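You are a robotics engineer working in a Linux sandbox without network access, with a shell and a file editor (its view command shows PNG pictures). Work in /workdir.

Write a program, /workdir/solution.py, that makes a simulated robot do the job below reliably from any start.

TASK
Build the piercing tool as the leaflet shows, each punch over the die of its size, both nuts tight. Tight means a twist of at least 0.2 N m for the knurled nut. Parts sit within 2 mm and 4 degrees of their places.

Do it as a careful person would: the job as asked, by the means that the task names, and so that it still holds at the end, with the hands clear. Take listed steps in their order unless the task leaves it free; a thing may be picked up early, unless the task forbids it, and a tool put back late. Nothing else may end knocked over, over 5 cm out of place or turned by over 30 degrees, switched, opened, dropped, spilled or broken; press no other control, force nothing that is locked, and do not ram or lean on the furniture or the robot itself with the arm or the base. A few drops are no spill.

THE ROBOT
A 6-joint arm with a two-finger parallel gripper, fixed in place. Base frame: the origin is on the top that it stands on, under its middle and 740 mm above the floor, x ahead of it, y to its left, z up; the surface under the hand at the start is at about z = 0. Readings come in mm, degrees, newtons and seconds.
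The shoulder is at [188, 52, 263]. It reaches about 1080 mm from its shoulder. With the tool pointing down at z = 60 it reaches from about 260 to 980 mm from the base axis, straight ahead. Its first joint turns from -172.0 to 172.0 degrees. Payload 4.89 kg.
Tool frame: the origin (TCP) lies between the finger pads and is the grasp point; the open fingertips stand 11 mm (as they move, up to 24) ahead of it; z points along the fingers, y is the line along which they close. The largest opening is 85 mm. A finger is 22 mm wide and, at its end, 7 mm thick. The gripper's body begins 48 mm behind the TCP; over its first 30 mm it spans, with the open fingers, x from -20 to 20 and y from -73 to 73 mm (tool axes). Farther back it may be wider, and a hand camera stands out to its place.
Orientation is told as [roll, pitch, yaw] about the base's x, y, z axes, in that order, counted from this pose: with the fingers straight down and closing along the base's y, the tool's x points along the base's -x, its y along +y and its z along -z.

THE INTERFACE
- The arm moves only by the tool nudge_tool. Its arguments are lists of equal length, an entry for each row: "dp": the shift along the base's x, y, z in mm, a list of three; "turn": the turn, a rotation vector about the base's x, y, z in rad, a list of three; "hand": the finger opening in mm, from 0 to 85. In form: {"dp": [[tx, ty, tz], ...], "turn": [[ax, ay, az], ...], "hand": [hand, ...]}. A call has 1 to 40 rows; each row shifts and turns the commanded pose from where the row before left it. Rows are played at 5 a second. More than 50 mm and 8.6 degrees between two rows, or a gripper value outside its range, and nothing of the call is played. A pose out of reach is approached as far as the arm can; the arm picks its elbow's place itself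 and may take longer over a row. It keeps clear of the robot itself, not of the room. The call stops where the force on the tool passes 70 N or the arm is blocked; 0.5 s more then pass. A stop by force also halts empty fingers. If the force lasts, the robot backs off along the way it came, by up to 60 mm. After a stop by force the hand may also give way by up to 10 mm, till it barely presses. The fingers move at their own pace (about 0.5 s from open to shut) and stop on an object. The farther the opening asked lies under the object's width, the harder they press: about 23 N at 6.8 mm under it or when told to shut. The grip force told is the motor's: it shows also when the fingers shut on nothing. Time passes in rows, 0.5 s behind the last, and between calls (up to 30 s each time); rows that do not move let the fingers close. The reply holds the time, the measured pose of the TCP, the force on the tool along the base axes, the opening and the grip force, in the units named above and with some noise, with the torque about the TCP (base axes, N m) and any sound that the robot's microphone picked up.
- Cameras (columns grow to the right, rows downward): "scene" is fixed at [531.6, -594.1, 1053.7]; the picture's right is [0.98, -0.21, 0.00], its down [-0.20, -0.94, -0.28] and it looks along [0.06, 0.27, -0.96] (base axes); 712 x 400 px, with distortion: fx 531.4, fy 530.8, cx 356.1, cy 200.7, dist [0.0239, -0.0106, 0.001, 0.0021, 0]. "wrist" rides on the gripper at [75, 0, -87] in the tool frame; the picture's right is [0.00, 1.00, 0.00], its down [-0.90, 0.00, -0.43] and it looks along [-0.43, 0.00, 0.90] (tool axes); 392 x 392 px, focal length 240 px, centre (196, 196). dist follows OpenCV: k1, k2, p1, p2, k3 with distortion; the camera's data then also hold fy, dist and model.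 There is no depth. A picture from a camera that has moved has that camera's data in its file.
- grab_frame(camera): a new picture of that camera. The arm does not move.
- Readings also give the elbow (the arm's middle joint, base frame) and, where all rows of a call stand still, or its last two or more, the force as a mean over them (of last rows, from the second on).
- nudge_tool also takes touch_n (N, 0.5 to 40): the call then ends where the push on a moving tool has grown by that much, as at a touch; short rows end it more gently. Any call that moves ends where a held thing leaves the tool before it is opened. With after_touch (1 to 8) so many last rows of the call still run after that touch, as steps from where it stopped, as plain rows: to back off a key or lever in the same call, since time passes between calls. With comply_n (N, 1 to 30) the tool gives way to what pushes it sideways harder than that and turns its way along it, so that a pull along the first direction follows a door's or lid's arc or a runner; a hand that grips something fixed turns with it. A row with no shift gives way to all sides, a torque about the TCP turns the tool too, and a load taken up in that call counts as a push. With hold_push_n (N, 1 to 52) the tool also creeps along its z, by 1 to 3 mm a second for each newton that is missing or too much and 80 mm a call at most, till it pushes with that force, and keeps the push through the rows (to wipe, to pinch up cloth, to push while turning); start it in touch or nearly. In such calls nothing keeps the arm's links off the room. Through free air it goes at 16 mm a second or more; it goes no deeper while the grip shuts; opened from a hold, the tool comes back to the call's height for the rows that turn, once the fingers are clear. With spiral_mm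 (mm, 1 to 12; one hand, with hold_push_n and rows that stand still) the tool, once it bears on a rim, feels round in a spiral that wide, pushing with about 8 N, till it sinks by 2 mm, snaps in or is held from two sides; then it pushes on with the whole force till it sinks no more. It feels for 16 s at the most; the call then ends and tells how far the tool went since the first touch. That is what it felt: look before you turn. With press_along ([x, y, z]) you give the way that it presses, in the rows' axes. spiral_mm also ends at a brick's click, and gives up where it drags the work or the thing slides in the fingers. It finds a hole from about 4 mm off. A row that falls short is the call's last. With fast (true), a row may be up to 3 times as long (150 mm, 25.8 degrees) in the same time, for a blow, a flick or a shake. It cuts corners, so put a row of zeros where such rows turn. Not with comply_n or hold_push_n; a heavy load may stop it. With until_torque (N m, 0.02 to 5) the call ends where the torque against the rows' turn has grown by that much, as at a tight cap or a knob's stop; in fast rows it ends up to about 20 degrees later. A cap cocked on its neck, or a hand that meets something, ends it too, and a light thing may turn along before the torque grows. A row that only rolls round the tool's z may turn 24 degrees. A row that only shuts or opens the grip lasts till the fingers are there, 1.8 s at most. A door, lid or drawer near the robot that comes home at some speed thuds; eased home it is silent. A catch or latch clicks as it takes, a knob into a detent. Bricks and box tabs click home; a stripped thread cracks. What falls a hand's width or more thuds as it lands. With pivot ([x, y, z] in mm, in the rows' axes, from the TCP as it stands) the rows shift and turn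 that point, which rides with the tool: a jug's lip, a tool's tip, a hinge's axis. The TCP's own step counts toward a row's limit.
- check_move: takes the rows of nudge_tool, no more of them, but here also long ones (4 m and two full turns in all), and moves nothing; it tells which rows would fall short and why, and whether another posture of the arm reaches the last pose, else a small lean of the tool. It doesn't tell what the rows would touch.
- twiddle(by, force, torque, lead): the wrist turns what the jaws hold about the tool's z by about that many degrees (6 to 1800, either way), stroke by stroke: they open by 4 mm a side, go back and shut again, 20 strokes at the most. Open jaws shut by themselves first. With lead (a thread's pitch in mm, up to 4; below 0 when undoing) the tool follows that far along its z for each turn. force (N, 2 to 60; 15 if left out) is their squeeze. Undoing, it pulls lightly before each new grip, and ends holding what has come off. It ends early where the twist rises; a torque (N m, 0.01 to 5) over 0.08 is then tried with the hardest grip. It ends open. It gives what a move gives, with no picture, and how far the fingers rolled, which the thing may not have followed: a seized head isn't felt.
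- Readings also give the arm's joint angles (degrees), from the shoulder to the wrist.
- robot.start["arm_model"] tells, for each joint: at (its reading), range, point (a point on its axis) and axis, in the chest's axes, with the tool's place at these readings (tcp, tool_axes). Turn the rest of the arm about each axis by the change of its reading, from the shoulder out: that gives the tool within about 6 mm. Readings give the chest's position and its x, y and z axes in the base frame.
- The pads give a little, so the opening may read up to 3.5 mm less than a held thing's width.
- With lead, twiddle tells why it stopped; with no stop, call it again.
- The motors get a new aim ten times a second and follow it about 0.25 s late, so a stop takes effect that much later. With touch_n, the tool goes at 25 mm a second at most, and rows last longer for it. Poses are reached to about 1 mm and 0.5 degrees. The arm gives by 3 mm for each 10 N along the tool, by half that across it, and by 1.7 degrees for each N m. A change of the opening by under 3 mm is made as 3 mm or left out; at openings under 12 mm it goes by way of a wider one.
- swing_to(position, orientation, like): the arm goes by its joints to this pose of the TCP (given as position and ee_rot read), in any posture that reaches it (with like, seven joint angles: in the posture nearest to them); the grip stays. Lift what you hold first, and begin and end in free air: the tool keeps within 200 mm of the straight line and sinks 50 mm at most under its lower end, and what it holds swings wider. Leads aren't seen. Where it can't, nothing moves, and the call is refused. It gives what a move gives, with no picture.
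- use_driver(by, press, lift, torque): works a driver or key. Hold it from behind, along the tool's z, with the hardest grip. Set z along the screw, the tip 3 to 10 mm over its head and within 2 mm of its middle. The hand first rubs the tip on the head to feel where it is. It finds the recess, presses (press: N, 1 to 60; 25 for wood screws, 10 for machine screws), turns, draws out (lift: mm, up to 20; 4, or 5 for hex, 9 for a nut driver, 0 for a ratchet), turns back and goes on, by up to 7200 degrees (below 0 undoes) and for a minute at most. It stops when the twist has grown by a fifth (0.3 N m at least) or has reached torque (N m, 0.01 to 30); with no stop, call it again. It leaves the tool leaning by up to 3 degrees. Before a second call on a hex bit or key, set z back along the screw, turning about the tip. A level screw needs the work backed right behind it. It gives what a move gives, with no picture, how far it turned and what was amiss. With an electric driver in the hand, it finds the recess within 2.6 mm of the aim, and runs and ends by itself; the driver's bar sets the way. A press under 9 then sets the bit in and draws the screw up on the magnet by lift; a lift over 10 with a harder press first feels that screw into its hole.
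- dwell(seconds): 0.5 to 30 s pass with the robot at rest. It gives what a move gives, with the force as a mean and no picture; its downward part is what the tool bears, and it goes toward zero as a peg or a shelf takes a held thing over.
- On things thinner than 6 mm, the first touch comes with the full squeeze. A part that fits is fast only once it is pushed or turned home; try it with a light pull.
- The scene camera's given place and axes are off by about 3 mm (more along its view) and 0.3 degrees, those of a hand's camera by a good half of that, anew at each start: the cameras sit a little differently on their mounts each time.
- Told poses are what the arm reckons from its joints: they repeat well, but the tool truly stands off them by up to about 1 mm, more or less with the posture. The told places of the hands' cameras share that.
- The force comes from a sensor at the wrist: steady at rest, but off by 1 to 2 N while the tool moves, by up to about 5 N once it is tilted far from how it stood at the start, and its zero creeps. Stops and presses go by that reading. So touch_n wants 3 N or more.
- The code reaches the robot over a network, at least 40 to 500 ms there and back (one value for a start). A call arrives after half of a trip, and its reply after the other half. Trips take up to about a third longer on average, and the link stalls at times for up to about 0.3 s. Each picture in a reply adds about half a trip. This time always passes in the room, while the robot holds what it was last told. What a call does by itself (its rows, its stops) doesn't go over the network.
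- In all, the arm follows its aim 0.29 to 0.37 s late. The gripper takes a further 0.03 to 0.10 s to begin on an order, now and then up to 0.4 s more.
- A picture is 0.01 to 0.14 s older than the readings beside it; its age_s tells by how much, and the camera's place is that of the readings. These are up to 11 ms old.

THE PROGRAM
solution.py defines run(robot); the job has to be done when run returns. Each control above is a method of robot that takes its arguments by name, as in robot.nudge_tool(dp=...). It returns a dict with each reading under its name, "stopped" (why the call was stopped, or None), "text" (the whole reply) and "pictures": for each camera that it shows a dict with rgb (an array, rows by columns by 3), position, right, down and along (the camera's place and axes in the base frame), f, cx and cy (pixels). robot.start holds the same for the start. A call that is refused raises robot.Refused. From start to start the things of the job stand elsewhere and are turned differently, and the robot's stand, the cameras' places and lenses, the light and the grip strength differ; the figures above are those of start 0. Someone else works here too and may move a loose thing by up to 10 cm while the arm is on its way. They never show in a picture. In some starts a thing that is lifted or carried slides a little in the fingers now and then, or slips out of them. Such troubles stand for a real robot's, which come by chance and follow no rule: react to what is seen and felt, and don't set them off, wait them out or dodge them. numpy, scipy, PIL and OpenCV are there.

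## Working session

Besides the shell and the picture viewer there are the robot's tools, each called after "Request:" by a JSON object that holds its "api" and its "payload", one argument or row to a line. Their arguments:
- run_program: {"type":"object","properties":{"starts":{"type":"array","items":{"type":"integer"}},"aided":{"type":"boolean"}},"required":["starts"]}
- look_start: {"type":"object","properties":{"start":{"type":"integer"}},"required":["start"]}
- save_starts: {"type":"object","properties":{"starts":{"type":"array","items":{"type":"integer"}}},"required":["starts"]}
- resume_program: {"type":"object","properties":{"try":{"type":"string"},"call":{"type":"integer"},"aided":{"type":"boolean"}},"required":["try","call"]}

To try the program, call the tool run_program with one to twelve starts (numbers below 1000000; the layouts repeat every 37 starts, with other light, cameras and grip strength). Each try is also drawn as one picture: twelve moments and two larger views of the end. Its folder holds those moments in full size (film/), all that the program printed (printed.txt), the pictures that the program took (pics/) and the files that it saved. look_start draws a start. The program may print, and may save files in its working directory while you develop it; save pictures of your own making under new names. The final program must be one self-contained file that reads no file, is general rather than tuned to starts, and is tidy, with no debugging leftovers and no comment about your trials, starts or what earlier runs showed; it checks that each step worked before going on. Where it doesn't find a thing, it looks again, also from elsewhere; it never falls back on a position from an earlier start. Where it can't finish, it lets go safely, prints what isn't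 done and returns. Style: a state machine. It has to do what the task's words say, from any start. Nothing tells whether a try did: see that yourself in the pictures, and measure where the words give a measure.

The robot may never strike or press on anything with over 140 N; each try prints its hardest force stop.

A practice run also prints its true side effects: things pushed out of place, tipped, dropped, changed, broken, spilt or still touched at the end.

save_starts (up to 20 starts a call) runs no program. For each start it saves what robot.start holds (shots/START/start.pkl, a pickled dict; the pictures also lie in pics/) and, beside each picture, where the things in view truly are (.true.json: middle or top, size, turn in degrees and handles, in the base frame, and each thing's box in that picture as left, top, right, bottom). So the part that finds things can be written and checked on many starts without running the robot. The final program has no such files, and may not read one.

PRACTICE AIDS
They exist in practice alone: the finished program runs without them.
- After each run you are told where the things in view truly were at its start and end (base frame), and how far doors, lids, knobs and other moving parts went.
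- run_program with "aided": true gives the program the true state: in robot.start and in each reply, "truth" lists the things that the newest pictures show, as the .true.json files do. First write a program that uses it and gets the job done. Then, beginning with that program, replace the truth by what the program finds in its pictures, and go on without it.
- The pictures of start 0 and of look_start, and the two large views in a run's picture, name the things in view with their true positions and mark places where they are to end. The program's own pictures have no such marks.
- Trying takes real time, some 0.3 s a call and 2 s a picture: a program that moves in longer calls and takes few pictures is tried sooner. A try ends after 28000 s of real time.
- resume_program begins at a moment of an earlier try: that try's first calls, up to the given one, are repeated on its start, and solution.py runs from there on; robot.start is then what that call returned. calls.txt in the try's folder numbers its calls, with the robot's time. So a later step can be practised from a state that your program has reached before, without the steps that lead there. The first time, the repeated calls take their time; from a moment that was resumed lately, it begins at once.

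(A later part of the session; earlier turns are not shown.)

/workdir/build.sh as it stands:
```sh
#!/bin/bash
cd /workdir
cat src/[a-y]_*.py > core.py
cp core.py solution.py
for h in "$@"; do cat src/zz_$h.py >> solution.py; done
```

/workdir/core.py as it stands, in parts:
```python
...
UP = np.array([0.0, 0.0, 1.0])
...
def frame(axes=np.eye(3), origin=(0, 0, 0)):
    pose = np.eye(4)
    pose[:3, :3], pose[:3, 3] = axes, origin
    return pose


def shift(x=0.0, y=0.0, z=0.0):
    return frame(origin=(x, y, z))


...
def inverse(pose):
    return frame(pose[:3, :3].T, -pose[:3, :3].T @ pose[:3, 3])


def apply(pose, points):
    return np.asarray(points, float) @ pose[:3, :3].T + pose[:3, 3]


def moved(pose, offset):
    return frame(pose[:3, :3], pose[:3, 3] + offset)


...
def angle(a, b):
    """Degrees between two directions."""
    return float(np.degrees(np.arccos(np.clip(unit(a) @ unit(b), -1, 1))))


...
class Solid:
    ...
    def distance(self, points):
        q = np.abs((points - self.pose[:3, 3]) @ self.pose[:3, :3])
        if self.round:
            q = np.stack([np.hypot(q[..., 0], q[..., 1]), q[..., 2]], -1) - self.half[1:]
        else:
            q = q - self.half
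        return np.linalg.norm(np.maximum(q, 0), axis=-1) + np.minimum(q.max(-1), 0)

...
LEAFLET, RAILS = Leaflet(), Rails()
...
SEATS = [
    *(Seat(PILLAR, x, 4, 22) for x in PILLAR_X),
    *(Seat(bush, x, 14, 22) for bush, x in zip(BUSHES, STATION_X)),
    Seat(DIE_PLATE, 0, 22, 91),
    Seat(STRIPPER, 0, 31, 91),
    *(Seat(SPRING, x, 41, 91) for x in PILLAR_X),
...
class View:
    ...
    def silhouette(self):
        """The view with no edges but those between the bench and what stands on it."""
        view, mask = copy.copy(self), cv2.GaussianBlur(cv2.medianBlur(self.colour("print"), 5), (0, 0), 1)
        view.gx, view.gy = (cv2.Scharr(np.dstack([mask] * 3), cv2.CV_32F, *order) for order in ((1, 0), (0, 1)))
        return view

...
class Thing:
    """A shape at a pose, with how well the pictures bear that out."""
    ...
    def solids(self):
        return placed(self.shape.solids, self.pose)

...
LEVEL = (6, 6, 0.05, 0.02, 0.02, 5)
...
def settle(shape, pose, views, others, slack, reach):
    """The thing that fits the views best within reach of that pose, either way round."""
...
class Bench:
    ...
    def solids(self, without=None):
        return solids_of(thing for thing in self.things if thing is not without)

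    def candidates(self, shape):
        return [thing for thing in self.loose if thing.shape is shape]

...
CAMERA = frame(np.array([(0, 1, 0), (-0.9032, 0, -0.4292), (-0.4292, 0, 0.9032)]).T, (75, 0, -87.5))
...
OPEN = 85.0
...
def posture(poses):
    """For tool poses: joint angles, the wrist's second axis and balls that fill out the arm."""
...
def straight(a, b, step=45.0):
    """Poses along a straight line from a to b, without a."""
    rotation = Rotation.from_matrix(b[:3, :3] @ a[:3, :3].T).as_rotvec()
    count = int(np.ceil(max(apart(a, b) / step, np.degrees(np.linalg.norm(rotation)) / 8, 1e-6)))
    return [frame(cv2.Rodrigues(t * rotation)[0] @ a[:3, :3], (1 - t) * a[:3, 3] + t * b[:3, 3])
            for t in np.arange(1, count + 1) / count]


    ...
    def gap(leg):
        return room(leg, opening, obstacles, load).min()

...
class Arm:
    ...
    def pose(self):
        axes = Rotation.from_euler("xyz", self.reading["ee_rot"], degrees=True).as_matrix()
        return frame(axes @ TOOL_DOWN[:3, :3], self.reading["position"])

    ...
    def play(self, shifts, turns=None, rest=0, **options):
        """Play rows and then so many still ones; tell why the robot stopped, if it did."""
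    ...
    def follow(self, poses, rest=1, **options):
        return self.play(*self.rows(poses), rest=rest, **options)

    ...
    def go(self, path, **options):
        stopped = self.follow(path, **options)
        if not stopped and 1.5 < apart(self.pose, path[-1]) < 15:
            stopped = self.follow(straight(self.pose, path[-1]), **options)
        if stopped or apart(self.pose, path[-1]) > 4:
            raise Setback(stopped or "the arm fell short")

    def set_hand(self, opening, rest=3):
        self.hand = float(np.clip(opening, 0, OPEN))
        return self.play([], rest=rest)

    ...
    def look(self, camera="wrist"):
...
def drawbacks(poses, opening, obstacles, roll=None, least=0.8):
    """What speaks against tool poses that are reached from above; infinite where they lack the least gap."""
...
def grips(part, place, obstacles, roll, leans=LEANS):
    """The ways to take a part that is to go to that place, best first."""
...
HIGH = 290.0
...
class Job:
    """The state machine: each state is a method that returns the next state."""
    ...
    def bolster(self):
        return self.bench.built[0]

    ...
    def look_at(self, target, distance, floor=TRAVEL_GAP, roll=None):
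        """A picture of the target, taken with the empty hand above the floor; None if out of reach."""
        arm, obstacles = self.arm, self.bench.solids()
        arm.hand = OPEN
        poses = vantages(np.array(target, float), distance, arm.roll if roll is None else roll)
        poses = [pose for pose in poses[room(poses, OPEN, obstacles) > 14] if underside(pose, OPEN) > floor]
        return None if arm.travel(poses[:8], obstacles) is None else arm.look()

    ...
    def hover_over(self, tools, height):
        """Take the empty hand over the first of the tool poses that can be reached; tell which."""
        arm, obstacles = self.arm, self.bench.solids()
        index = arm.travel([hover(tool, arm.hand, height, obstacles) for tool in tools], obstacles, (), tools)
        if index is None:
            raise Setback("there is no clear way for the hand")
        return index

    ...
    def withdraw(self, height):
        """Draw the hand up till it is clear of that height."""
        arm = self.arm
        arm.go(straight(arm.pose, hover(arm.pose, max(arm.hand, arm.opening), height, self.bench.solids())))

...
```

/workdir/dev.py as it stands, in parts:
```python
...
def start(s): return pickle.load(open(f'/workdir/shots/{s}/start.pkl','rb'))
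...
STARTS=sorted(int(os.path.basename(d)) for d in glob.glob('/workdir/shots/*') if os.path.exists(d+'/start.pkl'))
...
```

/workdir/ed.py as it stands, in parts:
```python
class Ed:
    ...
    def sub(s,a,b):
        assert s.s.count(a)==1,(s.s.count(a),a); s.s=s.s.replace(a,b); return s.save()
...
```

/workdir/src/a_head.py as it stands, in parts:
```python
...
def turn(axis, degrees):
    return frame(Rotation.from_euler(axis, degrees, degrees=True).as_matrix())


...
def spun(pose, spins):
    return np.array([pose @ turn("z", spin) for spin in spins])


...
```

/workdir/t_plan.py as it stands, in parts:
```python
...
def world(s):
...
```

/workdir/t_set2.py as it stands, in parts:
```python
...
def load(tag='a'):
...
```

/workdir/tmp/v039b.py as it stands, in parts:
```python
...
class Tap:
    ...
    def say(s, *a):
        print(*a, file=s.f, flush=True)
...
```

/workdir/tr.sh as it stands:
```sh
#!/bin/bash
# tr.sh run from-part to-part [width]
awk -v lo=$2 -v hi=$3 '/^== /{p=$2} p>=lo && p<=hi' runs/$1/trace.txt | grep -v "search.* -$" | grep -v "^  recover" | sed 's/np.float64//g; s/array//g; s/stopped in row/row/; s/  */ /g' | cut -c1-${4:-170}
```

```bash
cd /workdir && cat src/zz_dev.py && cat src/zz_quick.py && ./build.sh dev quick
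```

```text
import pickle, time, sys, traceback
np.set_printoptions(precision=1, suppress=True, linewidth=200)
class Tap:
    def __init__(s, robot):
        s.r = robot; s.start = robot.start; s.Refused = robot.Refused; s.last = robot.start; s.log = []; s.tag = ''; s.n = 0; s.f = open('trace.txt', 'w'); s.job = None; s.moves = []; s.seen = []
    def say(s, *a):
        print(*a, file=s.f, flush=True)
    def __getattr__(s, name):
        def call(**k):
            s.n += 1
            o = getattr(s.r, name)(**k)
            if name == 'grab_frame':
                j = s.job; T = lambda t: t and (t.shape.name, t.pose.copy(), t.score)
                s.log.append(dict(n=s.n, tag=s.tag, cam=k['camera'], pic=o['pictures'][k['camera']], truth=o.get('truth'), mount=j.arm.mount.copy(),
                    state={a: b for a, b in s.last.items() if a not in ('pictures', 'text', 'truth')}, held=T(j.held), place=j.place, part=T(j.part),
                    mistaken=list(j.bench.mistaken), loose=[T(t) for t in j.bench.loose], built=[T(t) for t in j.bench.built], fixtures=[T(t) for t in j.bench.fixtures]))
            elif name != 'check_move':
                s.last = o
                s.moves.append(dict(n=s.n, tag=s.tag, name=name, args=k, **{a: b for a, b in o.items() if a not in ('pictures', 'truth')}))
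                extra = {a: b for a, b in k.items() if a not in ('dp', 'turn', 'hand')}
                heard = [l for l in o['text'].split('\n') if l.startswith('heard')]
                st = (o['stopped'] or '').replace('the force on the tool changed by as much as was asked', 'touch').split('; the commanded')[0]
                if o['stopped'] or (extra and s.tag != 'pick') or heard:
                    s.say(f"      #{s.n} {name[:5]} {list(extra.values())} pos {o['position']} F {o['ft_force']} o {o['opening']} g {o['grip_force']} {o.get('fingers rolled', '')} | {st[:110]} {heard or ''}")
            elif 'would fall short' in o['text']: s.say('      check', o['text'][:140].replace('\n', ' '))
            return o
        return call

def true_of(tap, thing, pose):
    T = [t for t in (tap.log[-1]['truth'] or []) if t['name'] == thing.shape.name]
    if not T: return ''
    h = STUD_TOP if thing.shape is PUNCH_PLATE else thing.shape.height
    mid = apply(pose, (0, 0, h / 2))
    t = min(T, key=lambda t: np.linalg.norm(mid - t['centre']))
    return f"err {mid - t['centre']} tilt {angle(pose[:3, 2], UP):.1f}/{t['tilt']}"

_located = located; SEEN = []
def located(*a):
    SEEN.append(_located(*a)); return SEEN[-1]

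STATES = 'find_bolster find_leaflet calibrate survey next_part approach sight search drag pick stage aim insert release check run_down tighten square recover finish give_up'.split()
def wrap(name):
    f = getattr(Job, name)
    def g(self):
        tap = self.arm.robot; tap.tag = name; n0 = tap.n; before = self.held; del SEEN[:]
        seen = lambda: ' '.join(f"[{t.shape.name.split()[-1]} {t.score:.2f} {t.pose[:3, 3]}]" for t in SEEN)
        try:
            nxt = f(self)
        except Exception as e:
            tap.say(f"  !! {name} #{n0}-{tap.n} t={tap.last['clock']}: {str(e)[:80]} {seen()}" + ('' if isinstance(e, Setback) else 'EXC ' + traceback.format_exc())); raise
        info = ''
        if name == 'next_part': tap.say(f"== {len(self.bench.built)} {self.seat.shape.name if len(self.bench.built) <= 16 else ''} #{tap.n} t={tap.last['clock']}"); return nxt
        if name == 'find_leaflet': info = [(t.pose[:2, 3], round(t.score, 2)) for t in self.bench.fixtures]
        if name == 'calibrate': info = (self.bolster.pose[:3, 3], self.arm.mount[:3, 3])
        if name == 'survey': info = ([round(t.score, 2) for t in self.bench.fixtures], len(self.bench.loose), ' '.join(f'{t.score:.2f}' for t in self.bench.loose))
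        if name == 'search': info = '-' if not self.bench.candidates(self.seat.shape) else [(t.middle, round(t.score, 2), true_of(tap, t, t.pose)) for t in self.bench.candidates(self.seat.shape)]
        if name == 'sight': info = f"{self.part.pose[:3, 3]} {self.part.score:.2f} {true_of(tap, self.part, self.part.pose)} lean {angle(self.grip.tool[:3, 2], -UP):.0f} cost {self.grip.cost:.1f}"
        if name == 'aim' and self.held and tap.log[-1]['n'] > n0:
            d = inverse(before.pose) @ self.held.pose
            info = f"held {self.held.score:.2f} d {self.held.pose[:3, 3] - before.pose[:3, 3]} {angle(d[:3, 2], UP):.1f} {true_of(tap, self.held, self.arm.pose @ self.held.pose)} | {seen()}"
        if name == 'square': info = [(t['name'][:7], t['centre'], t['yaw']) for t in (tap.log[-1]['truth'] or []) if t['name'] in ('punch plate', 'guide pillar')], [(t.pose[:2, 3], round(np.degrees(np.arctan2(t.pose[1, 0], t.pose[0, 0])), 1)) for t in self.bench.built if t.shape in (BOLSTER, PUNCH_PLATE)]
        if name == 'insert': info = f"short {self.carried.pose[2, 3] - self.place[2, 3]:.1f}"
        if name in ('check', 'tighten', 'run_down'): info = f"{seen()} {true_of(tap, SEEN[0], SEEN[0].pose)}"
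        if info or name not in ('approach', 'pick', 'release'): tap.say(f"  {name} #{n0}-{tap.n}", info)
        return nxt
    g.__name__ = name; setattr(Job, name, g)
for _n in STATES:
    if hasattr(Job, _n): wrap(_n)

def run(robot):
    t0 = time.time(); tap = Tap(robot); tap.job = Job(tap)
    try: tap.job.run()
    except Exception: traceback.print_exc(); tap.say(traceback.format_exc())
    tap.say('real', round(time.time() - t0), 'cpu', round(time.process_time()), 'sim', tap.last['clock'])
    pickle.dump(tap.log, open('log.pkl', 'wb')); pickle.dump(tap.moves, open('moves.pkl', 'wb'))

def _rd(self):
    return self.next_part
_rd.__name__ = 'run_down'; Job.run_down = _rd
def _ti(self):
    return self.finish
_ti.__name__ = 'tighten'; Job.tighten = _ti
```

Request:
{"api": "run_program", "payload": {
  "starts": [164],
  "aided": true
}}

```text
start 164: the program ran to its end; ended at 524 s after 352 calls; force stops 0; side effects: none; picture: runs/050_start164/film.png
truly, at the start (base frame, mm): guide pillar middle [750.0, -240.0, 48.0], turned 0.0 degrees; guide pillar middle [795.0, -240.0, 48.0], turned 0.0 degrees; small die bush middle [871.0, -315.0, 9.0], turned -97.0 degrees; medium die bush middle [1062.0, -221.0, 9.0], turned 2.0 degrees; large die bush middle [990.0, -143.0, 9.0], turned -22.0 degrees; die plate middle [268.0, -313.0, 15.0], turned 0.0 degrees; stripper plate middle [270.0, -446.0, 15.0], turned 0.0 degrees; die spring middle [577.0, -250.0, 15.0], turned 103.0 degrees; die spring middle [879.0, -431.0, 15.0], turned 29.0 degrees; punch plate middle [270.0, -224.0, 29.0], turned 0.0 degrees; small punch middle [885.0, -240.0, 31.0], turned 0.0 degrees; medium punch middle [721.0, -417.0, 27.0], turned 132.0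 degrees; large punch middle [683.0, -468.0, 27.0], turned -100.0 degrees; backing plate middle [270.0, -372.0, 15.0], turned 0.0 degrees; knurled nut middle [861.0, -166.0, 9.0], turned -40.0 degrees; knurled nut middle [925.0, -303.0, 9.0], turned 89.0 degrees
truly, at the end (base frame, mm): guide pillar middle [622.0, -330.0, 48.0], turned -15.0 degrees; die plate middle [550.0, -330.0, 27.0], turned 0.0 degrees; stripper plate middle [550.0, -330.0, 36.0], turned 0.0 degrees; die spring middle [623.0, -331.0, 56.0], turned 28.0 degrees; punch plate middle [550.0, -330.0, 90.0], turned 0.0 degrees; backing plate middle [549.0, -329.0, 94.0], turned 0.0 degrees; knurled nut middle [504.0, -329.0, 114.0], turned -72.0 degrees; knurled nut middle [596.0, -330.0, 114.0], turned 73.0 degrees; tool bolster middle [550.0, -330.0, 11.0], turned 0.0 degrees; piercing tool leaflet middle [549.0, -13.0, 133.0], turned -3.0 degrees
sight: the medium die bush is not as it was
The piercing tool is built and both nuts are tight.
```

```bash
cd /workdir && python3 - <<'E'
import json,glob
for f in sorted(glob.glob('shots/16/**/*.true.json',recursive=True))[:2]:
    d=json.load(open(f)); 
    things = d if isinstance(d,list) else d.get('things',d)
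    for t in things:
        if 'leaflet' in t['name']: print(f,t)
E
./tr.sh 050_start164 1 5 200 | grep -v 'check would'; head -5 runs/050_start164/trace.txt | cut -c1-250; cat runs/049_start164/calls.txt | sed -n 75,150p | tr '\n' ';'
```

```text
== 1 guide pillar #71 t=60.6
 sight #73-74 [ 749.6 -239.9 4.1] 0.71 err [-0.4 0.1 -0.4] tilt 0.0/0 lean 0 cost 0.0
 aim #77-80 held 0.69 d [-0.2 -0.2 -0.2] 0.1 err [-0.4 0.1 -0. ] tilt 0.8/1 | [bolster 0.93 [ 549.8 -330. -0.1]]
 #83 nudge [7] pos [477.6, -330.3, 88.7] F [0.1, 0.2, 0.7] o 15.5 g 28.6 | row 19: touch 
 insert #80-83 short 0.5
 check #86-87 [pillar 0.67 [ 477.6 -329.8 3.9]] [bolster 0.95 [ 549.6 -329.7 -0.1]] err [-0.4 0.2 -0.6] tilt 0.1/0
== 2 guide pillar #87 t=99.5
 sight #89-90 [ 794.4 -240.2 4.1] 0.73 err [-0.6 -0.2 -0.4] tilt 0.0/0 lean 0 cost 0.0
 aim #93-96 held 0.67 d [-0.2 -0.2 0.1] 0.2 err [-0.8 0.1 0.1] tilt 0.6/1 | [bolster 0.51 [ 549.9 -329.4 -0.1]]
 #99 nudge [7] pos [621.9, -329.3, 89.0] F [-0.6, -0.2, 0.8] o 15.5 g 28.9 | row 19: touch 
 insert #96-99 short 0.2
 check #102-103 [pillar 0.67 [ 621.5 -329.8 3.9]] [bolster 0.86 [ 550.1 -329.5 -0.1]] err [-0.5 0.2 -0.6] tilt 0.1/0
== 3 small die bush #103 t=122.9
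 sight #105-106 [ 871.1 -315. 0. ] 0.72 err [ 0.1 0. -0.5] tilt 0.0/0 lean 0 cost 2.4
 aim #110-113 held 0.52 d [ 0.1 -0.1 0.3] 0.1 err [-0.7 -0.5 -0.8] tilt 0.1/1 | [bolster 0.79 [ 550. -329.8 -0.1]]
 #116 nudge [7] pos [525.9, -330.4, 54.6] F [-1.2, -0.2, -0.1] o 14.0 g 28.5 | row 9: touch 
 #118 nudge [7] pos [525.8, -330.0, 48.3] F [0.1, -0.2, 1.6] o 14.0 g 29.2 | row 13: touch 
 insert #113-118 short -0.5
 check #121-122 [bush 0.79 [ 525.8 -329.6 13.9]] [bolster 0.83 [ 550. -329.7 -0.1]] err [-0.2 0.4 -0.6] tilt 0.1/0
== 4 medium die bush #122 t=153.1
 !! sight #124-125 t=161.8: the medium die bush is not as it was 
 sight #130-131 [1061.9 -221. -0. ] 0.65 err [-0.1 -0. -0.5] tilt 0.0/0 lean 45 cost 39.3
 #140 nudge [4] pos [572.3, -480.6, 26.8] F [-0.8, 0.8, 1.6] o 16.9 g 28.7 | row 20: touch 
 stage #134-143 
 sight #145-146 [ 589.8 -480.4 -0.1] 0.73 err [-0.2 0.6 -0.6] tilt 0.0/0 lean 0 cost 2.3
 aim #149-152 held 0.64 d [-0. -0.1 -0.3] 0.2 err [-0.4 0.5 -0.4] tilt 0.2/1 | [bolster 0.81 [ 550. -329.6 -0. ]]
 #155 nudge [7] pos [548.0, -329.9, 47.2] F [-0.4, 0.1, 1.6] o 16.9 g 28.3 | row 14: touch 
 insert #152-155 short 0.1
 check #158-159 [bush 0.81 [ 547.8 -329.9 14. ]] [bolster 0.79 [ 549.8 -329.9 -0. ]] err [-0.2 0.1 -0.5] tilt 0.1/0
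== 5 large die bush #159 t=217.6
 sight #161-162 [ 990.2 -142.3 0. ] 0.72 err [ 0.2 0.7 -0.5] tilt 0.0/0 lean 10 cost 5.3
 aim #165-168 held 0.63 d [ 0. -0.2 -0.1] 0.1 err [-0.8 0.2 -0.1] tilt 0.1/0 | [bolster 0.56 [ 549.8 -329.7 -0. ]]
 #171 nudge [7] pos [571.5, -329.4, 49.8] F [0.3, -0.1, 1.1] o 19.4 g 28.9 | row 14: touch 
 insert #168-171 short -0.1
 check #174-175 [bush 0.80 [ 574. -329.7 14. ]] [bolster 0.64 [ 550.2 -329.6 -0. ]] err [ 0. 0.3 -0.5] tilt 0.1/0
  find_bolster #0-5 
  find_leaflet #5-8 [(array([ 544.4, -104.9]), 0.62)]
  calibrate #8-23 (array([ 549.8, -329.5,   -0.1]), array([-0.3, -0.5, -5.2]))
      check would fall short: row 8, 9, 10 (row 8: the arm would meet the robot's body; short by 19.0 mm and 4.0 degrees; no clear posture reaches the l
      check would fall short: row 8, 9, 10 (row 8: the arm would meet the robot's body; short by 19.0 mm and 4.0 degrees; no clear posture reaches the l
75 80.0 s nudge_tool;76 82.0 s nudge_tool;77 83.0 s nudge_tool;78 83.3 s check_move;79 87.1 s nudge_tool;80 87.2 s grab_frame;81 89.1 s nudge_tool;82 90.7 s nudge_tool;83 95.0 s nudge_tool;84 96.5 s nudge_tool;85 97.5 s nudge_tool;86 98.7 s nudge_tool;87 98.8 s grab_frame;88 99.1 s check_move;89 101.7 s nudge_tool;90 101.7 s grab_frame;91 104.9 s nudge_tool;92 106.6 s nudge_tool;93 107.6 s nudge_tool;94 107.8 s check_move;95 110.2 s nudge_tool;96 110.2 s grab_frame;97 112.1 s nudge_tool;98 113.6 s nudge_tool;99 117.9 s nudge_tool;100 119.5 s nudge_tool;101 120.5 s nudge_tool;102 121.8 s nudge_tool;103 121.8 s grab_frame;104 122.2 s check_move;105 124.3 s nudge_tool;106 124.4 s grab_frame;107 126.1 s nudge_tool;108 127.3 s nudge_tool;109 127.6 s check_move;110 128.9 s nudge_tool;111 129.0 s grab_frame;112 130.8 s nudge_tool;113 132.0 s nudge_tool;114 132.3 s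 check_move;115 133.4 s nudge_tool;116 133.5 s grab_frame;117 137.2 s nudge_tool;118 138.9 s nudge_tool;119 139.9 s nudge_tool;120 140.2 s check_move;121 143.8 s nudge_tool;122 143.9 s grab_frame;123 145.7 s nudge_tool;124 147.3 s nudge_tool;125 150.5 s nudge_tool;126 152.1 s nudge_tool;127 153.1 s nudge_tool;128 154.2 s nudge_tool;129 154.3 s grab_frame;130 155.2 s check_move;131 163.0 s nudge_tool;132 163.1 s grab_frame;133 167.6 s nudge_tool;134 169.0 s nudge_tool;135 170.2 s nudge_tool;136 170.9 s check_move;137 175.9 s nudge_tool;138 176.0 s grab_frame;139 180.1 s nudge_tool;140 181.9 s nudge_tool;141 182.8 s nudge_tool;142 183.4 s check_move;143 188.0 s nudge_tool;144 188.0 s grab_frame;145 189.9 s nudge_tool;146 191.4 s nudge_tool;147 196.0 s nudge_tool;148 197.5 s nudge_tool;149 198.7 s nudge_tool;150 199.9 s nudge_tool;
```

```bash
cd /workdir && ls runs/049_start164/pics | head -80 | tr '\n' ' '; cat runs/049_start164/pics/$(ls runs/049_start164/pics | grep json | sed -n 30p); echo; python3 - <<'E'
import json,glob
for f in sorted(glob.glob('runs/049_start164/pics/*wrist.json'))[20:50]:
    d=json.load(open(f)); print(f[-16:], d.get('position'), d.get('along'))
E
sed -n 150,200p runs/049_start164/calls.txt | tr '\n' ';'
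```

```text
000_scene.json 000_scene.png 000_wrist.json 000_wrist.png 002_scene.json 002_scene.png 005_wrist.json 005_wrist.png 009_wrist.json 009_wrist.png 013_wrist.json 013_wrist.png 016_wrist.json 016_wrist.png 020_wrist.json 020_wrist.png 023_wrist.json 023_wrist.png 027_wrist.json 027_wrist.png 033_wrist.json 033_wrist.png 037_wrist.json 037_wrist.png 040_wrist.json 040_wrist.png 043_wrist.json 043_wrist.png 047_wrist.json 047_wrist.png 050_wrist.json 050_wrist.png 053_wrist.json 053_wrist.png 057_wrist.json 057_wrist.png 060_wrist.json 060_wrist.png 063_wrist.json 063_wrist.png 067_wrist.json 067_wrist.png 070_wrist.json 070_wrist.png 073_wrist.json 073_wrist.png 077_wrist.json 077_wrist.png 080_wrist.json 080_wrist.png 084_wrist.json 084_wrist.png 092_wrist.json 092_wrist.png 100_wrist.json 100_wrist.png 104_wrist.json 104_wrist.png 111_wrist.json 111_wrist.png 120_wrist.json 120_wrist.png 123_wrist.json 123_wrist.png 129_wrist.json 129_wrist.png 134_wrist.json 134_wrist.png 141_wrist.json 141_wrist.png 150_wrist.json 150_wrist.png 154_wrist.json 154_wrist.png 161_wrist.json 161_wrist.png 168_wrist.json 168_wrist.png 178_wrist.json 178_wrist.png {"position": [698.3, -329.6, 214.2], "right": [-0.0025, -1.0, 0.0], "down": [-0.9008, 0.0023, 0.4343], "along": [-0.4343, 0.0011, -0.9008], "f": 240.4, "cx": 196.0, "cy": 196.0, "age_s": 0.036}
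s/073_wrist.json [1000.8, -141.2, 299.6] [-0.228, -0.0818, -0.9702]
s/077_wrist.json [1000.4, -300.1, 300.7] [-0.2356, -0.0526, -0.9704]
s/080_wrist.json [946.2, -452.9, 293.5] [-0.0612, -0.1047, -0.9927]
s/084_wrist.json [868.0, -219.1, 225.2] [-0.4149, -0.1142, -0.9027]
s/092_wrist.json [551.0, -349.3, 214.0] [-0.4163, 0.1147, -0.9019]
s/100_wrist.json [551.0, -348.3, 239.8] [-0.4126, 0.1109, -0.9042]
s/104_wrist.json [822.3, -220.2, 225.1] [-0.4159, -0.1111, -0.9026]
s/111_wrist.json [698.3, -329.6, 214.2] [-0.4343, 0.0011, -0.9008]
s/120_wrist.json [698.1, -328.7, 239.4] [-0.4336, -0.0001, -0.9011]
s/123_wrist.json [943.2, -294.9, 177.8] [-0.4138, -0.1075, -0.904]
s/129_wrist.json [886.4, -296.5, 178.8] [-0.4128, -0.1071, -0.9045]
s/134_wrist.json [858.8, -297.5, 177.3] [-0.4237, -0.1103, -0.8991]
s/141_wrist.json [602.6, -329.2, 162.8] [-0.4328, -0.0012, -0.9015]
s/150_wrist.json [601.9, -330.6, 179.9] [-0.4294, 0.0062, -0.9031]
s/154_wrist.json [937.9, -187.1, 114.2] [0.8653, -0.2308, -0.4449]
s/161_wrist.json [1037.5, -227.2, 207.1] [0.3224, 0.0874, -0.9426]
s/168_wrist.json [564.5, -479.9, 209.0] [0.3292, 0.0029, -0.9443]
s/178_wrist.json [664.8, -479.6, 178.1] [-0.431, 0.0023, -0.9023]
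s/185_wrist.json [622.8, -329.0, 163.7] [-0.4306, 0.0027, -0.9026]
s/195_wrist.json [623.3, -329.9, 178.0] [-0.434, -0.0008, -0.901]
s/198_wrist.json [1045.5, -127.4, 190.6] [-0.2628, -0.0635, -0.9628]
s/205_wrist.json [629.4, -344.9, 177.7] [-0.2619, 0.0741, -0.9622]
s/213_wrist.json [628.0, -344.2, 192.0] [-0.2543, 0.07, -0.9646]
s/216_wrist.json [344.4, -314.5, 173.8] [-0.4376, 0.0186, -0.899]
s/223_wrist.json [625.7, -389.5, 223.6] [-0.4301, 0.0035, -0.9028]
s/231_wrist.json [626.1, -328.8, 172.9] [-0.4375, -0.0027, -0.8992]
s/234_wrist.json [346.3, -444.7, 173.1] [-0.4325, 0.0019, -0.9016]
s/241_wrist.json [625.8, -390.1, 222.7] [-0.4331, 0.006, -0.9014]
s/248_wrist.json [626.0, -329.5, 182.3] [-0.437, -0.0009, -0.8994]
s/252_wrist.json [630.9, -196.3, 177.1] [-0.3026, -0.3001, -0.9046]
150 199.9 s nudge_tool;151 200.1 s check_move;152 202.3 s nudge_tool;153 202.4 s grab_frame;154 206.3 s nudge_tool;155 208.0 s nudge_tool;156 209.0 s nudge_tool;157 209.1 s check_move;158 211.5 s nudge_tool;159 211.6 s grab_frame;160 213.4 s nudge_tool;161 214.9 s nudge_tool;162 217.1 s nudge_tool;163 218.7 s nudge_tool;164 221.9 s nudge_tool;165 223.5 s nudge_tool;166 224.6 s nudge_tool;167 225.8 s nudge_tool;168 225.9 s grab_frame;169 226.9 s check_move;170 231.0 s nudge_tool;171 231.1 s grab_frame;172 234.5 s nudge_tool;173 236.3 s nudge_tool;174 237.4 s nudge_tool;175 237.8 s check_move;176 242.4 s nudge_tool;177 242.4 s grab_frame;178 244.3 s nudge_tool;179 245.9 s nudge_tool;180 249.3 s nudge_tool;181 250.8 s nudge_tool;182 251.8 s nudge_tool;183 252.9 s nudge_tool;184 253.0 s grab_frame;185 254.1 s check_move;186 257.4 s nudge_tool;187 257.5 s grab_frame;188 261.4 s nudge_tool;189 263.3 s nudge_tool;190 264.3 s nudge_tool;191 264.6 s check_move;192 267.8 s nudge_tool;193 267.8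 s grab_frame;194 270.0 s nudge_tool;195 271.6 s nudge_tool;196 277.5 s nudge_tool;197 279.1 s nudge_tool;198 280.0 s nudge_tool;199 281.2 s nudge_tool;200 281.3 s grab_frame;
```

```bash
cd /workdir && cat t_plan.py; cat > t_arm.py <<'E'
import json, pickle, numpy as np
from core import *
np.set_printoptions(precision=1, suppress=True, linewidth=200)
d=json.load(open('runs/049_start164/pics/154_wrist.json'))
cam=frame(np.array([d['right'],d['down'],d['along']]).T,d['position'])
tool=cam@inverse(CAMERA); print(tool[:3,3], tool[:3,2])
log=pickle.load(open('runs/050_start164/log.pkl','rb'))
fx=log[-1]['fixtures']; leaf=Thing(LEAFLET,fx[0][1]); print(leaf.pose[:3,3], np.degrees(np.arctan2(leaf.pose[1,0],leaf.pose[0,0])), fx[0][2])
for t in log[-1]['truth']:
    if 'leaflet' in t['name']: print(t)
hull=np.vstack([s.hull() for s in leaf.solids]); loc=apply(inverse(leaf.pose),hull); print(loc.min(0),loc.max(0), apply(leaf.pose,(loc.min(0)+loc.max(0))/2))
for dz in (0,-10,-20,-30,-40,-50,-60):
    p=moved(tool,dz*UP); j,_,balls=posture(p); b=balls[0]
    g=leaf.solids[0].distance(b[:,:3])-b[:,3]; k=g.argmin()
    print(dz,p[:3,3],j[0],k,b[k],g[k], apply(inverse(leaf.pose@LEAFLET.board),b[k,:3]))
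E
./py t_arm.py
```

```text
from dev import *
from core import *
import time,sys
np.set_printoptions(precision=1,suppress=True,linewidth=200)
SH={s.name:s for s in PLATES+TURNED}
def world(s):
    o,ex,ey=bolster_truth(s); B=frame(np.c_[ex,ey,UP],o)
    b=Bench(); b.built=[Thing(BOLSTER,B)]
    b.fixtures=[Thing(HOLDER,B@shift(290,90,0)),Thing(RAILS,B@shift(-280,-5,0)@turn('z',90)),Thing(LEAFLET,pickle.load(open('tmp/leaf.pkl','rb'))[s])]
    for t in truth(s):
        sh=SH[t['name']]
        z=t['foot_top_z'][0] if not t['tilt'] else t['centre'][2]-t['size'][2]/2
        b.loose.append(Thing(sh,shift(*t['centre'][:2],z)@turn('z',t['yaw'])))
    return b,B
if __name__=='__main__':
  for s in [int(a) for a in sys.argv[1:]] or [x for x in STARTS if x<37 or x==50]:
    b,B=world(s); t0=time.time(); out=[]; roll=0
    for seat in SEATS:
        place=B@shift(seat.x,0,seat.z)
        opts=[(g,p) for p in b.candidates(seat.shape) for g in grips(p,place,b.solids(p),roll)[:1]]
        if not opts:
            p=b.candidates(seat.shape)[0]
            out.append(f'[NONE {seat.shape.name} {p.pose[:3,3]}]')
        else:
            g,p=min(opts,key=lambda o:o[0].cost)
            lean=angle(g.tool[:3,2],-UP)
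            hv=hover(g.tool,g.opening,p.ceiling,b.solids())
            ok=room([hv],g.opening,b.solids())[0]
            out.append(f"{g.cost:.0f}"+(f"/L{lean:.0f}" if lean>1 else '')+('' if g.direct else f'[STAGE {seat.shape.name}]')+('n' if g.opening<p.shape.width+10 else '')+(f'[hover {ok:.0f}]' if ok<5 else ''))
        b.loose.remove(p); b.built.append(Thing(seat.shape,place))
    print(s,' '.join(out),f't{time.time()-t0:.0f}',flush=True)
[1047.1 -216.3   91.7] [ 0.6 -0.2 -0.8]
[ 543.7 -111.9    0. ] -2.803432961381634 0.7869576194368569
[-210.    0.   -0.] [210.  193.  263.3] [548.5 -15.6 131.7]
0 [1047.1 -216.3   91.7] [-20.9  75.1  37.8 150.9  86.3  -4.5] 39 [317.5  49.5 322.5  38. ] 26.061659784068567 [-233.9  351.2   24.3]
-10 [1047.1 -216.3   81.7] [-20.9  75.9  37.5 151.5  86.3  -4.5] 40 [334.8  42.8 323.6  38. ] 22.578348706786784 [-216.3  349.3   29.8]
-20 [1047.1 -216.3   71.7] [-20.9  76.8  37.2 152.   86.3  -4.5] 40 [335.6  42.5 319.8  38. ] 18.739262481589613 [-215.4  345.9   28.2]
-30 [1047.1 -216.3   61.7] [-20.9  77.7  36.8 152.6  86.3  -4.5] 40 [336.5  42.2 315.9  38. ] 14.781183419884343 [-214.6  342.4   26.6]
-40 [1047.1 -216.3   51.7] [-20.9  78.7  36.4 153.1  86.3  -4.5] 40 [337.2  41.9 311.9  38. ] 10.701918574890087 [-213.8  338.7   24.8]
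-50 [1047.1 -216.3   41.7] [-20.9  79.7  35.9 153.5  86.3  -4.5] 40 [338.   41.6 307.7  38. ] 6.498667735517465 [-213.  335.   23.]
-60 [1047.1 -216.3   31.7] [-20.9  80.7  35.3 154.   86.3  -4.5] 40 [338.7  41.4 303.4  38. ] 2.167974778054841 [-212.3  331.1   21.1]
```

```bash
cd /workdir && cat > t_l5b.py <<'E'
from t_plan import *
b,B=world(5)
print(B[:3,3], b.fixtures[2].pose[:3,3], np.degrees(np.arctan2(b.fixtures[2].pose[1,0],b.fixtures[2].pose[0,0])))
for t in b.loose: print(t.shape.name, t.pose[:3,3], np.hypot(t.pose[0,3]-60,t.pose[1,3]).round())
am=pickle.load(open('shots/5/start.pkl','rb'))['arm_model']
print(am)
E
./py t_l5b.py; ls runs | grep -E 'start(5|42|79|116|153)$'; time timeout 550 ./py t_plan.py 5 16 26 28
```

```text
[ 550. -330.    0.] [ 460.4 -110.6    0. ] 8.363924873028068
guide pillar [ 750. -240.    4.] 731.0
guide pillar [ 795. -240.    4.] 773.0
small die bush [ 629. -254.    0.] 623.0
medium die bush [ 728. -395.    0.] 776.0
large die bush [ 970. -479.    0.] 1028.0
die plate [ 268. -338.   10.] 397.0
stripper plate [ 270. -446.   10.] 493.0
die spring [ 848. -154.    0.] 803.0
die spring [ 969. -315.    0.] 962.0
punch plate [ 444. -216.    0.] 441.0
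small punch [ 885. -240.    4.] 859.0
medium punch [1030. -383.    0.] 1043.0
large punch [ 735. -301.    0.] 739.0
backing plate [ 594. -467.    0.] 709.0
knurled nut [ 950. -376.    0.] 966.0
knurled nut [ 772. -505.    0.] 873.0
{'at': [-1.26, 37.95, 0.0, 82.76, 120.73, 89.86, -1.21], 'range': [[-170.0, 170.0], [-95.0, 112.0], [0.0, 0.0], [2.0, 164.0], [-66.0, 273.0], [-170.0, 170.0], [-175.0, 175.0]], 'point': [[60.0, 0.0, 0.0], [63.0, 138.0, 0.0], [63.0, 138.0, 0.0], [321.4, 1.3, 335.2], [658.4, -6.1, 135.0], [661.2, 120.9, 135.0], [761.2, 118.9, 35.1]], 'axis': [[0.0, 0.0, 1.0], [0.0219, 0.9998, 0.0], [0.0, 0.0, 0.0], [0.0219, 0.9998, 0.0], [-0.0219, -0.9998, 0.0], [-0.9998, 0.0219, -0.0005], [0.0006, 0.0024, -1.0]], 'slides': [False, False, False, False, False, False, False], 'tcp': [761.3, 119.2, -107.0], 'tool_axes': [[-1.0, 0.0008, -0.0006], [0.0008, 1.0, 0.0024], [0.0006, 0.0024, -1.0]]}
012_start5
013_start5
037_start79
038_start79
5 0 0 2 2 [NONE large die bush [ 970. -479.    0.]] 4/L20 11/L38 0 3/L20 1 2 [NONE medium punch [1030. -383.    0.]] 2 1 0 4/L20 t6
16 0 0 2 37/L38[STAGE medium die bush] 5/L10 4 1 0 2/L10 3 2 2 2 1 0 3 t4
26 0 0 2 2 2 3 1 0 2/L10 1 2 2 2 1 0 0 t4
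28 0 0 5/L10 2 5/L10 2 1 0 3 3 2 4/L10 2 1 0 0 t4
real	0m18.643s
user	0m18.675s
sys	0m0.035s
```

Request:
{"api": "look_start", "payload": {
  "start": 5
}}

```text
clock: 0.0
position: [761.4, 119.2, 156.0]
ee_rot: [0.1, 0.0, 0.0]
ft_force: [0.0, 0.0, 0.0]
moment: [0.0, 0.0, 0.0]
opening: 85.0
grip_force: 0.1
joint angles: [-1.3, 37.9, 0.0, 82.8, 120.7, 89.9, -1.2]
elbow: [321.1, 0.7, 598.0]
chest position: [-0.0, 0.1, 263.0]
chest axes: [[1.0, 0.0, 0.0], [0.0, 1.0, 0.0], [0.0, 0.0, 1.0]]
pictures: runs/051_start5/pics/000_scene.png, runs/051_start5/pics/000_wrist.png
```

View /workdir/runs/051_start5/pics/000_scene.png

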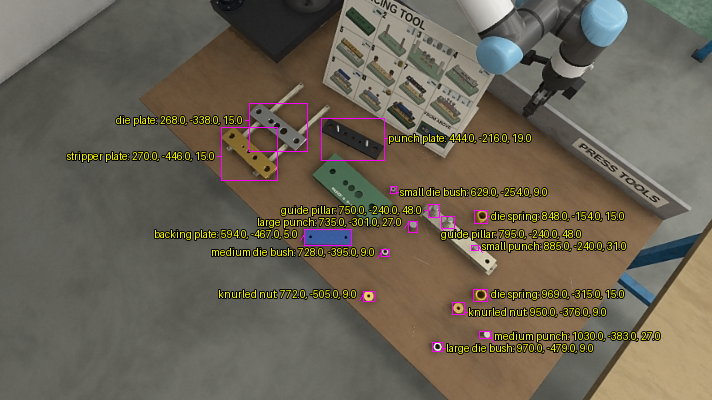

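```bash
cd /workdir && cat runs/038_start79/printed.txt | head -30; ./tr.sh 038_start79 5 5 220 | grep -v 'check would' | head -40
```

```text
cat: runs/038_start79/printed.txt: No such file or directory
awk: fatal: cannot open file `runs/038_start79/trace.txt' for reading: No such file or directory
```

```bash
cd /workdir && cat > t_margin.py <<'E'
import sys, core
from t_plan import *
extra=float(sys.argv[1])
_p=core.posture
def posture2(poses):
    j,a,b=_p(poses); b=b.copy(); b[:,21:,3]+=extra; return j,a,b
core.posture=posture2
for s in [int(a) for a in sys.argv[2:]] or [x for x in STARTS if x<37 or x==50]:
    b,B=world(s); out=[]; leaf=b.fixtures[2]
    for seat in SEATS:
        place=B@shift(seat.x,0,seat.z)
        opts=[(g,p) for p in b.candidates(seat.shape) for g in grips(p,place,b.solids(p),0)[:1]]
        if not opts:
            p=b.candidates(seat.shape)[0]; out.append(f'[NONE {seat.shape.name} {p.pose[:3,3]}]')
        else:
            g,p=min(opts,key=lambda o:o[0].cost)
            balls=_p(g.tool)[2][0]; gap=leaf.solids[0].distance(balls[:,:3])-balls[:,3]
            if gap.min()<20: out.append(f"[{seat.shape.name} gap {gap.min():.1f} ball {gap.argmin()} L{angle(g.tool[:3,2],-UP):.0f} c{g.cost:.0f}]")
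        b.loose.remove(p); b.built.append(Thing(seat.shape,place))
    if out: print(s,' '.join(out),flush=True)
E
(timeout 560 ./py t_margin.py 0 > tmp/mg0.txt &  timeout 560 ./py t_margin.py 7 > tmp/mg7.txt; wait); cat tmp/mg0.txt; echo; cat tmp/mg7.txt
```

```text
1 [small die bush gap 9.5 ball 27 L0 c2] [medium die bush gap 13.2 ball 26 L0 c2] [large die bush gap 5.3 ball 27 L20 c8] [die plate gap 10.6 ball 25 L10 c5] [die spring gap 10.3 ball 27 L0 c0] [medium punch gap 11.5 ball 27 L0 c2] [large punch gap 5.9 ball 27 L10 c4] [knurled nut gap 14.6 ball 27 L0 c0] [knurled nut gap 14.4 ball 27 L0 c0]
2 [punch plate gap 5.2 ball 4 L0 c1]
3 [punch plate gap 13.5 ball 4 L10 c2]
5 [NONE large die bush [ 970. -479.    0.]] [die plate gap 6.1 ball 26 L20 c4] [stripper plate gap 3.6 ball 26 L38 c11] [die spring gap 13.0 ball 36 L20 c3] [NONE medium punch [1030. -383.    0.]] [backing plate gap 12.6 ball 27 L0 c1] [knurled nut gap 8.2 ball 33 L0 c0] [knurled nut gap 5.6 ball 38 L20 c4]
8 [die spring gap 3.8 ball 37 L20 c3]
9 [die spring gap 13.0 ball 36 L10 c4]
11 [medium die bush gap 15.1 ball 41 L20 c7] [stripper plate gap 17.4 ball 26 L0 c1] [large punch gap 13.7 ball 37 L0 c3] [knurled nut gap 6.9 ball 35 L0 c0] [knurled nut gap 9.1 ball 35 L20 c3]
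12 [punch plate gap 13.0 ball 4 L10 c2]
16 [medium die bush gap 1.7 ball 40 L38 c37] [knurled nut gap 5.4 ball 39 L0 c3]
17 [small die bush gap 18.0 ball 27 L0 c2] [die plate gap 11.2 ball 26 L10 c3] [stripper plate gap 4.6 ball 26 L20 c4] [backing plate gap 14.6 ball 27 L0 c1]
19 [knurled nut gap 14.0 ball 39 L10 c3]
20 [die spring gap 7.6 ball 39 L10 c3]
22 [die spring gap 13.3 ball 35 L10 c2] [knurled nut gap 6.1 ball 37 L20 c3]
23 [medium die bush gap 6.1 ball 37 L38 c12]
25 [die spring gap 11.3 ball 37 L30 c5]
26 [die plate gap 10.2 ball 25 L0 c3] [stripper plate gap 7.2 ball 25 L0 c1] [die spring gap 6.3 ball 34 L10 c2] [backing plate gap 6.6 ball 25 L0 c1] [knurled nut gap 8.1 ball 35 L0 c0]
28 [small die bush gap 6.5 ball 35 L10 c5] [stripper plate gap 17.9 ball 25 L0 c1] [die spring gap 1.4 ball 35 L0 c3] [backing plate gap 16.9 ball 25 L0 c1]
31 [die spring gap 18.2 ball 38 L10 c2]
33 [small die bush gap 17.2 ball 28 L30 c8]
34 [stripper plate gap 14.2 ball 26 L0 c1] [die spring gap 11.2 ball 37 L10 c2] [backing plate gap 18.9 ball 26 L0 c1]
35 [small die bush gap 10.8 ball 4 L10 c5] [punch plate gap 9.5 ball 18 L0 c1] [knurled nut gap 12.9 ball 4 L0 c0]

1 [small die bush gap 9.5 ball 27 L0 c5] [medium die bush gap 13.2 ball 26 L0 c2] [large die bush gap 8.3 ball 27 L30 c13] [die plate gap 18.8 ball 25 L0 c5] [die spring gap 10.3 ball 27 L0 c2] [medium punch gap 11.5 ball 27 L0 c2] [large punch gap 11.8 ball 27 L38 c8] [knurled nut gap 14.6 ball 27 L0 c0] [knurled nut gap 14.4 ball 27 L0 c0]
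2 [punch plate gap 5.2 ball 4 L0 c1]
3 [punch plate gap 13.5 ball 4 L10 c2]
5 [NONE large die bush [ 970. -479.    0.]] [die plate gap 14.4 ball 26 L30 c9] [NONE stripper plate [ 270. -446.   10.]] [die spring gap 13.5 ball 39 L20 c4] [NONE medium punch [1030. -383.    0.]] [backing plate gap 12.6 ball 27 L0 c1] [knurled nut gap 11.3 ball 36 L20 c3] [knurled nut gap 8.2 ball 33 L0 c4]
8 [die spring gap 12.8 ball 37 L30 c5]
9 [die spring gap 13.0 ball 36 L10 c3]
11 [medium die bush gap 15.1 ball 41 L20 c7] [stripper plate gap 17.4 ball 26 L0 c1] [large punch gap 13.7 ball 37 L0 c3] [knurled nut gap 14.7 ball 35 L10 c2] [knurled nut gap 14.2 ball 36 L20 c3]
12 [punch plate gap 13.0 ball 4 L10 c2]
16 [NONE medium die bush [1062. -221.    0.]]
17 [small die bush gap 18.0 ball 27 L0 c2] [die plate gap 11.2 ball 26 L10 c3] [stripper plate gap 10.0 ball 26 L30 c7] [backing plate gap 14.6 ball 27 L0 c1]
19 [knurled nut gap 14.0 ball 39 L10 c3]
20 [die spring gap 15.1 ball 38 L20 c3]
22 [die spring gap 13.3 ball 35 L10 c2] [knurled nut gap 14.5 ball 36 L30 c5]
23 [medium die bush gap 8.1 ball 36 L45 c34]
25 [die spring gap 11.3 ball 37 L30 c5]
26 [die plate gap 19.0 ball 26 L10 c3] [stripper plate gap 10.8 ball 25 L10 c4] [die spring gap 16.3 ball 34 L20 c3] [backing plate gap 14.7 ball 26 L20 c3] [knurled nut gap 8.1 ball 35 L0 c3]
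28 [stripper plate gap 17.9 ball 25 L0 c1] [die spring gap 15.5 ball 34 L10 c2] [backing plate gap 16.9 ball 25 L0 c1]
31 [die spring gap 18.2 ball 38 L10 c2]
33 [small die bush gap 17.2 ball 28 L30 c8]
34 [stripper plate gap 14.2 ball 26 L0 c1] [die spring gap 14.3 ball 37 L10 c1] [backing plate gap 18.9 ball 26 L0 c1]
35 [small die bush gap 10.8 ball 4 L10 c5] [punch plate gap 9.5 ball 18 L0 c1] [knurled nut gap 12.9 ball 4 L0 c0]
```

```bash
cd /workdir && cat ed.py && cp -r src tmp/src_v049 && cat > tmp/e1.py <<'E'
from ed import Ed
Ed('a_head').sub('''    board = shift(z=4) @ turn("x", 60.8)
''','''    board = shift(z=4) @ turn("x", 60.8)
    grips = spun(board @ shift(0, 289, -2) @ turn("x", 90), (0, 180))
''').sub('''"""The leaning board; its frame lies in the middle of its lower edge."""''',
'''"""The leaning board; its frame lies in the middle of its lower edge, and its grips pinch the upper one."""''')
E
./py tmp/e1.py; grep -n "grips = " src/a_head.py
cat > src/zz_leaf.py <<'E'

def _np(self):
    arm, leaflet = self.arm, self.bench.fixtures[0]; tap = arm.robot
    def truth():
        arm.look('scene'); v = self.look_at(apply(leaflet.pose, (0, 30, 0)), 500, HIGH)
        for l in tap.log[-2:]:
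            tap.say('   truth', [(t['centre'], t['yaw'], t['tilt']) for t in l['truth'] if 'leaflet' in t['name']])
        s = settle(LEAFLET, leaflet.pose, [v.silhouette()], (), LEVEL, 12); s2 = settle(LEAFLET, leaflet.pose, [v], (), LEVEL, 12)
        for t in (leaflet, s, s2): tap.say('   est', apply(t.pose, (0, 96.5, 131.7)), round(np.degrees(np.arctan2(t.pose[1, 0], t.pose[0, 0])), 1), round(t.score, 2))
    truth()
    home = leaflet.pose
    for place, lift in ((moved(home, 230 * self.bolster.pose[:3, 0]), 0), (home, 4)):
        arm.hand = OPEN
        tap.say('costs', drawbacks(leaflet.pose @ LEAFLET.grips, OPEN, ()), drawbacks(place @ LEAFLET.grips, OPEN, ()))
        grip = LEAFLET.grips[self.hover_over(leaflet.pose @ LEAFLET.grips, leaflet.ceiling)]
        arm.look()
        arm.go(straight(arm.pose, leaflet.pose @ grip), touch_n=6)
        rep = lambda w: tap.say(w, {k: arm.reading[k] for k in ('position', 'ee_rot', 'ft_force', 'moment', 'opening', 'grip_force', 'stopped')})
        arm.play([], rest=3); rep('open')
        arm.set_hand(0, rest=4); rep('shut')
        arm.play([], rest=3); rep('shut')
        arm.look()
        if lift:
            for k in range(4):
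                arm.play([2 * UP], rest=3); rep('lift')
        goal = moved(place @ grip, (arm.pose - place @ grip)[2, 3] * UP)
        path = straight(arm.pose, goal, 10)
        for k in range(0, len(path), 6):
            st = arm.follow(path[k:k + 6], rest=0, touch_n=12); rep('drag')
            if st: break
        arm.look('scene')
        if lift: arm.follow(straight(arm.pose, place @ grip, 2), rest=2); rep('down')
        leaflet.pose = moved(leaflet.pose, (arm.pose - leaflet.pose @ grip)[:3, 3] * (1, 1, 0))
        arm.set_hand(OPEN); rep('open')
        self.withdraw(leaflet.ceiling)
        truth()
    return self.finish
_np.__name__ = 'next_part'; Job.next_part = _np
E
./build.sh dev leaf
```

```text
class Ed:
    def __init__(s,f): s.f='/workdir/src/'+f+'.py'; s.s=open(s.f).read()
    def sub(s,a,b):
        assert s.s.count(a)==1,(s.s.count(a),a); s.s=s.s.replace(a,b); return s.save()
    def between(s,a,b,new):
        i=s.s.index(a); j=s.s.index(b,i); s.s=s.s[:i]+new+s.s[j:]; return s.save()
    def save(s): open(s.f,'w').write(s.s); return s
281:    grips = spun(board @ shift(0, 289, -2) @ turn("x", 90), (0, 180))
```

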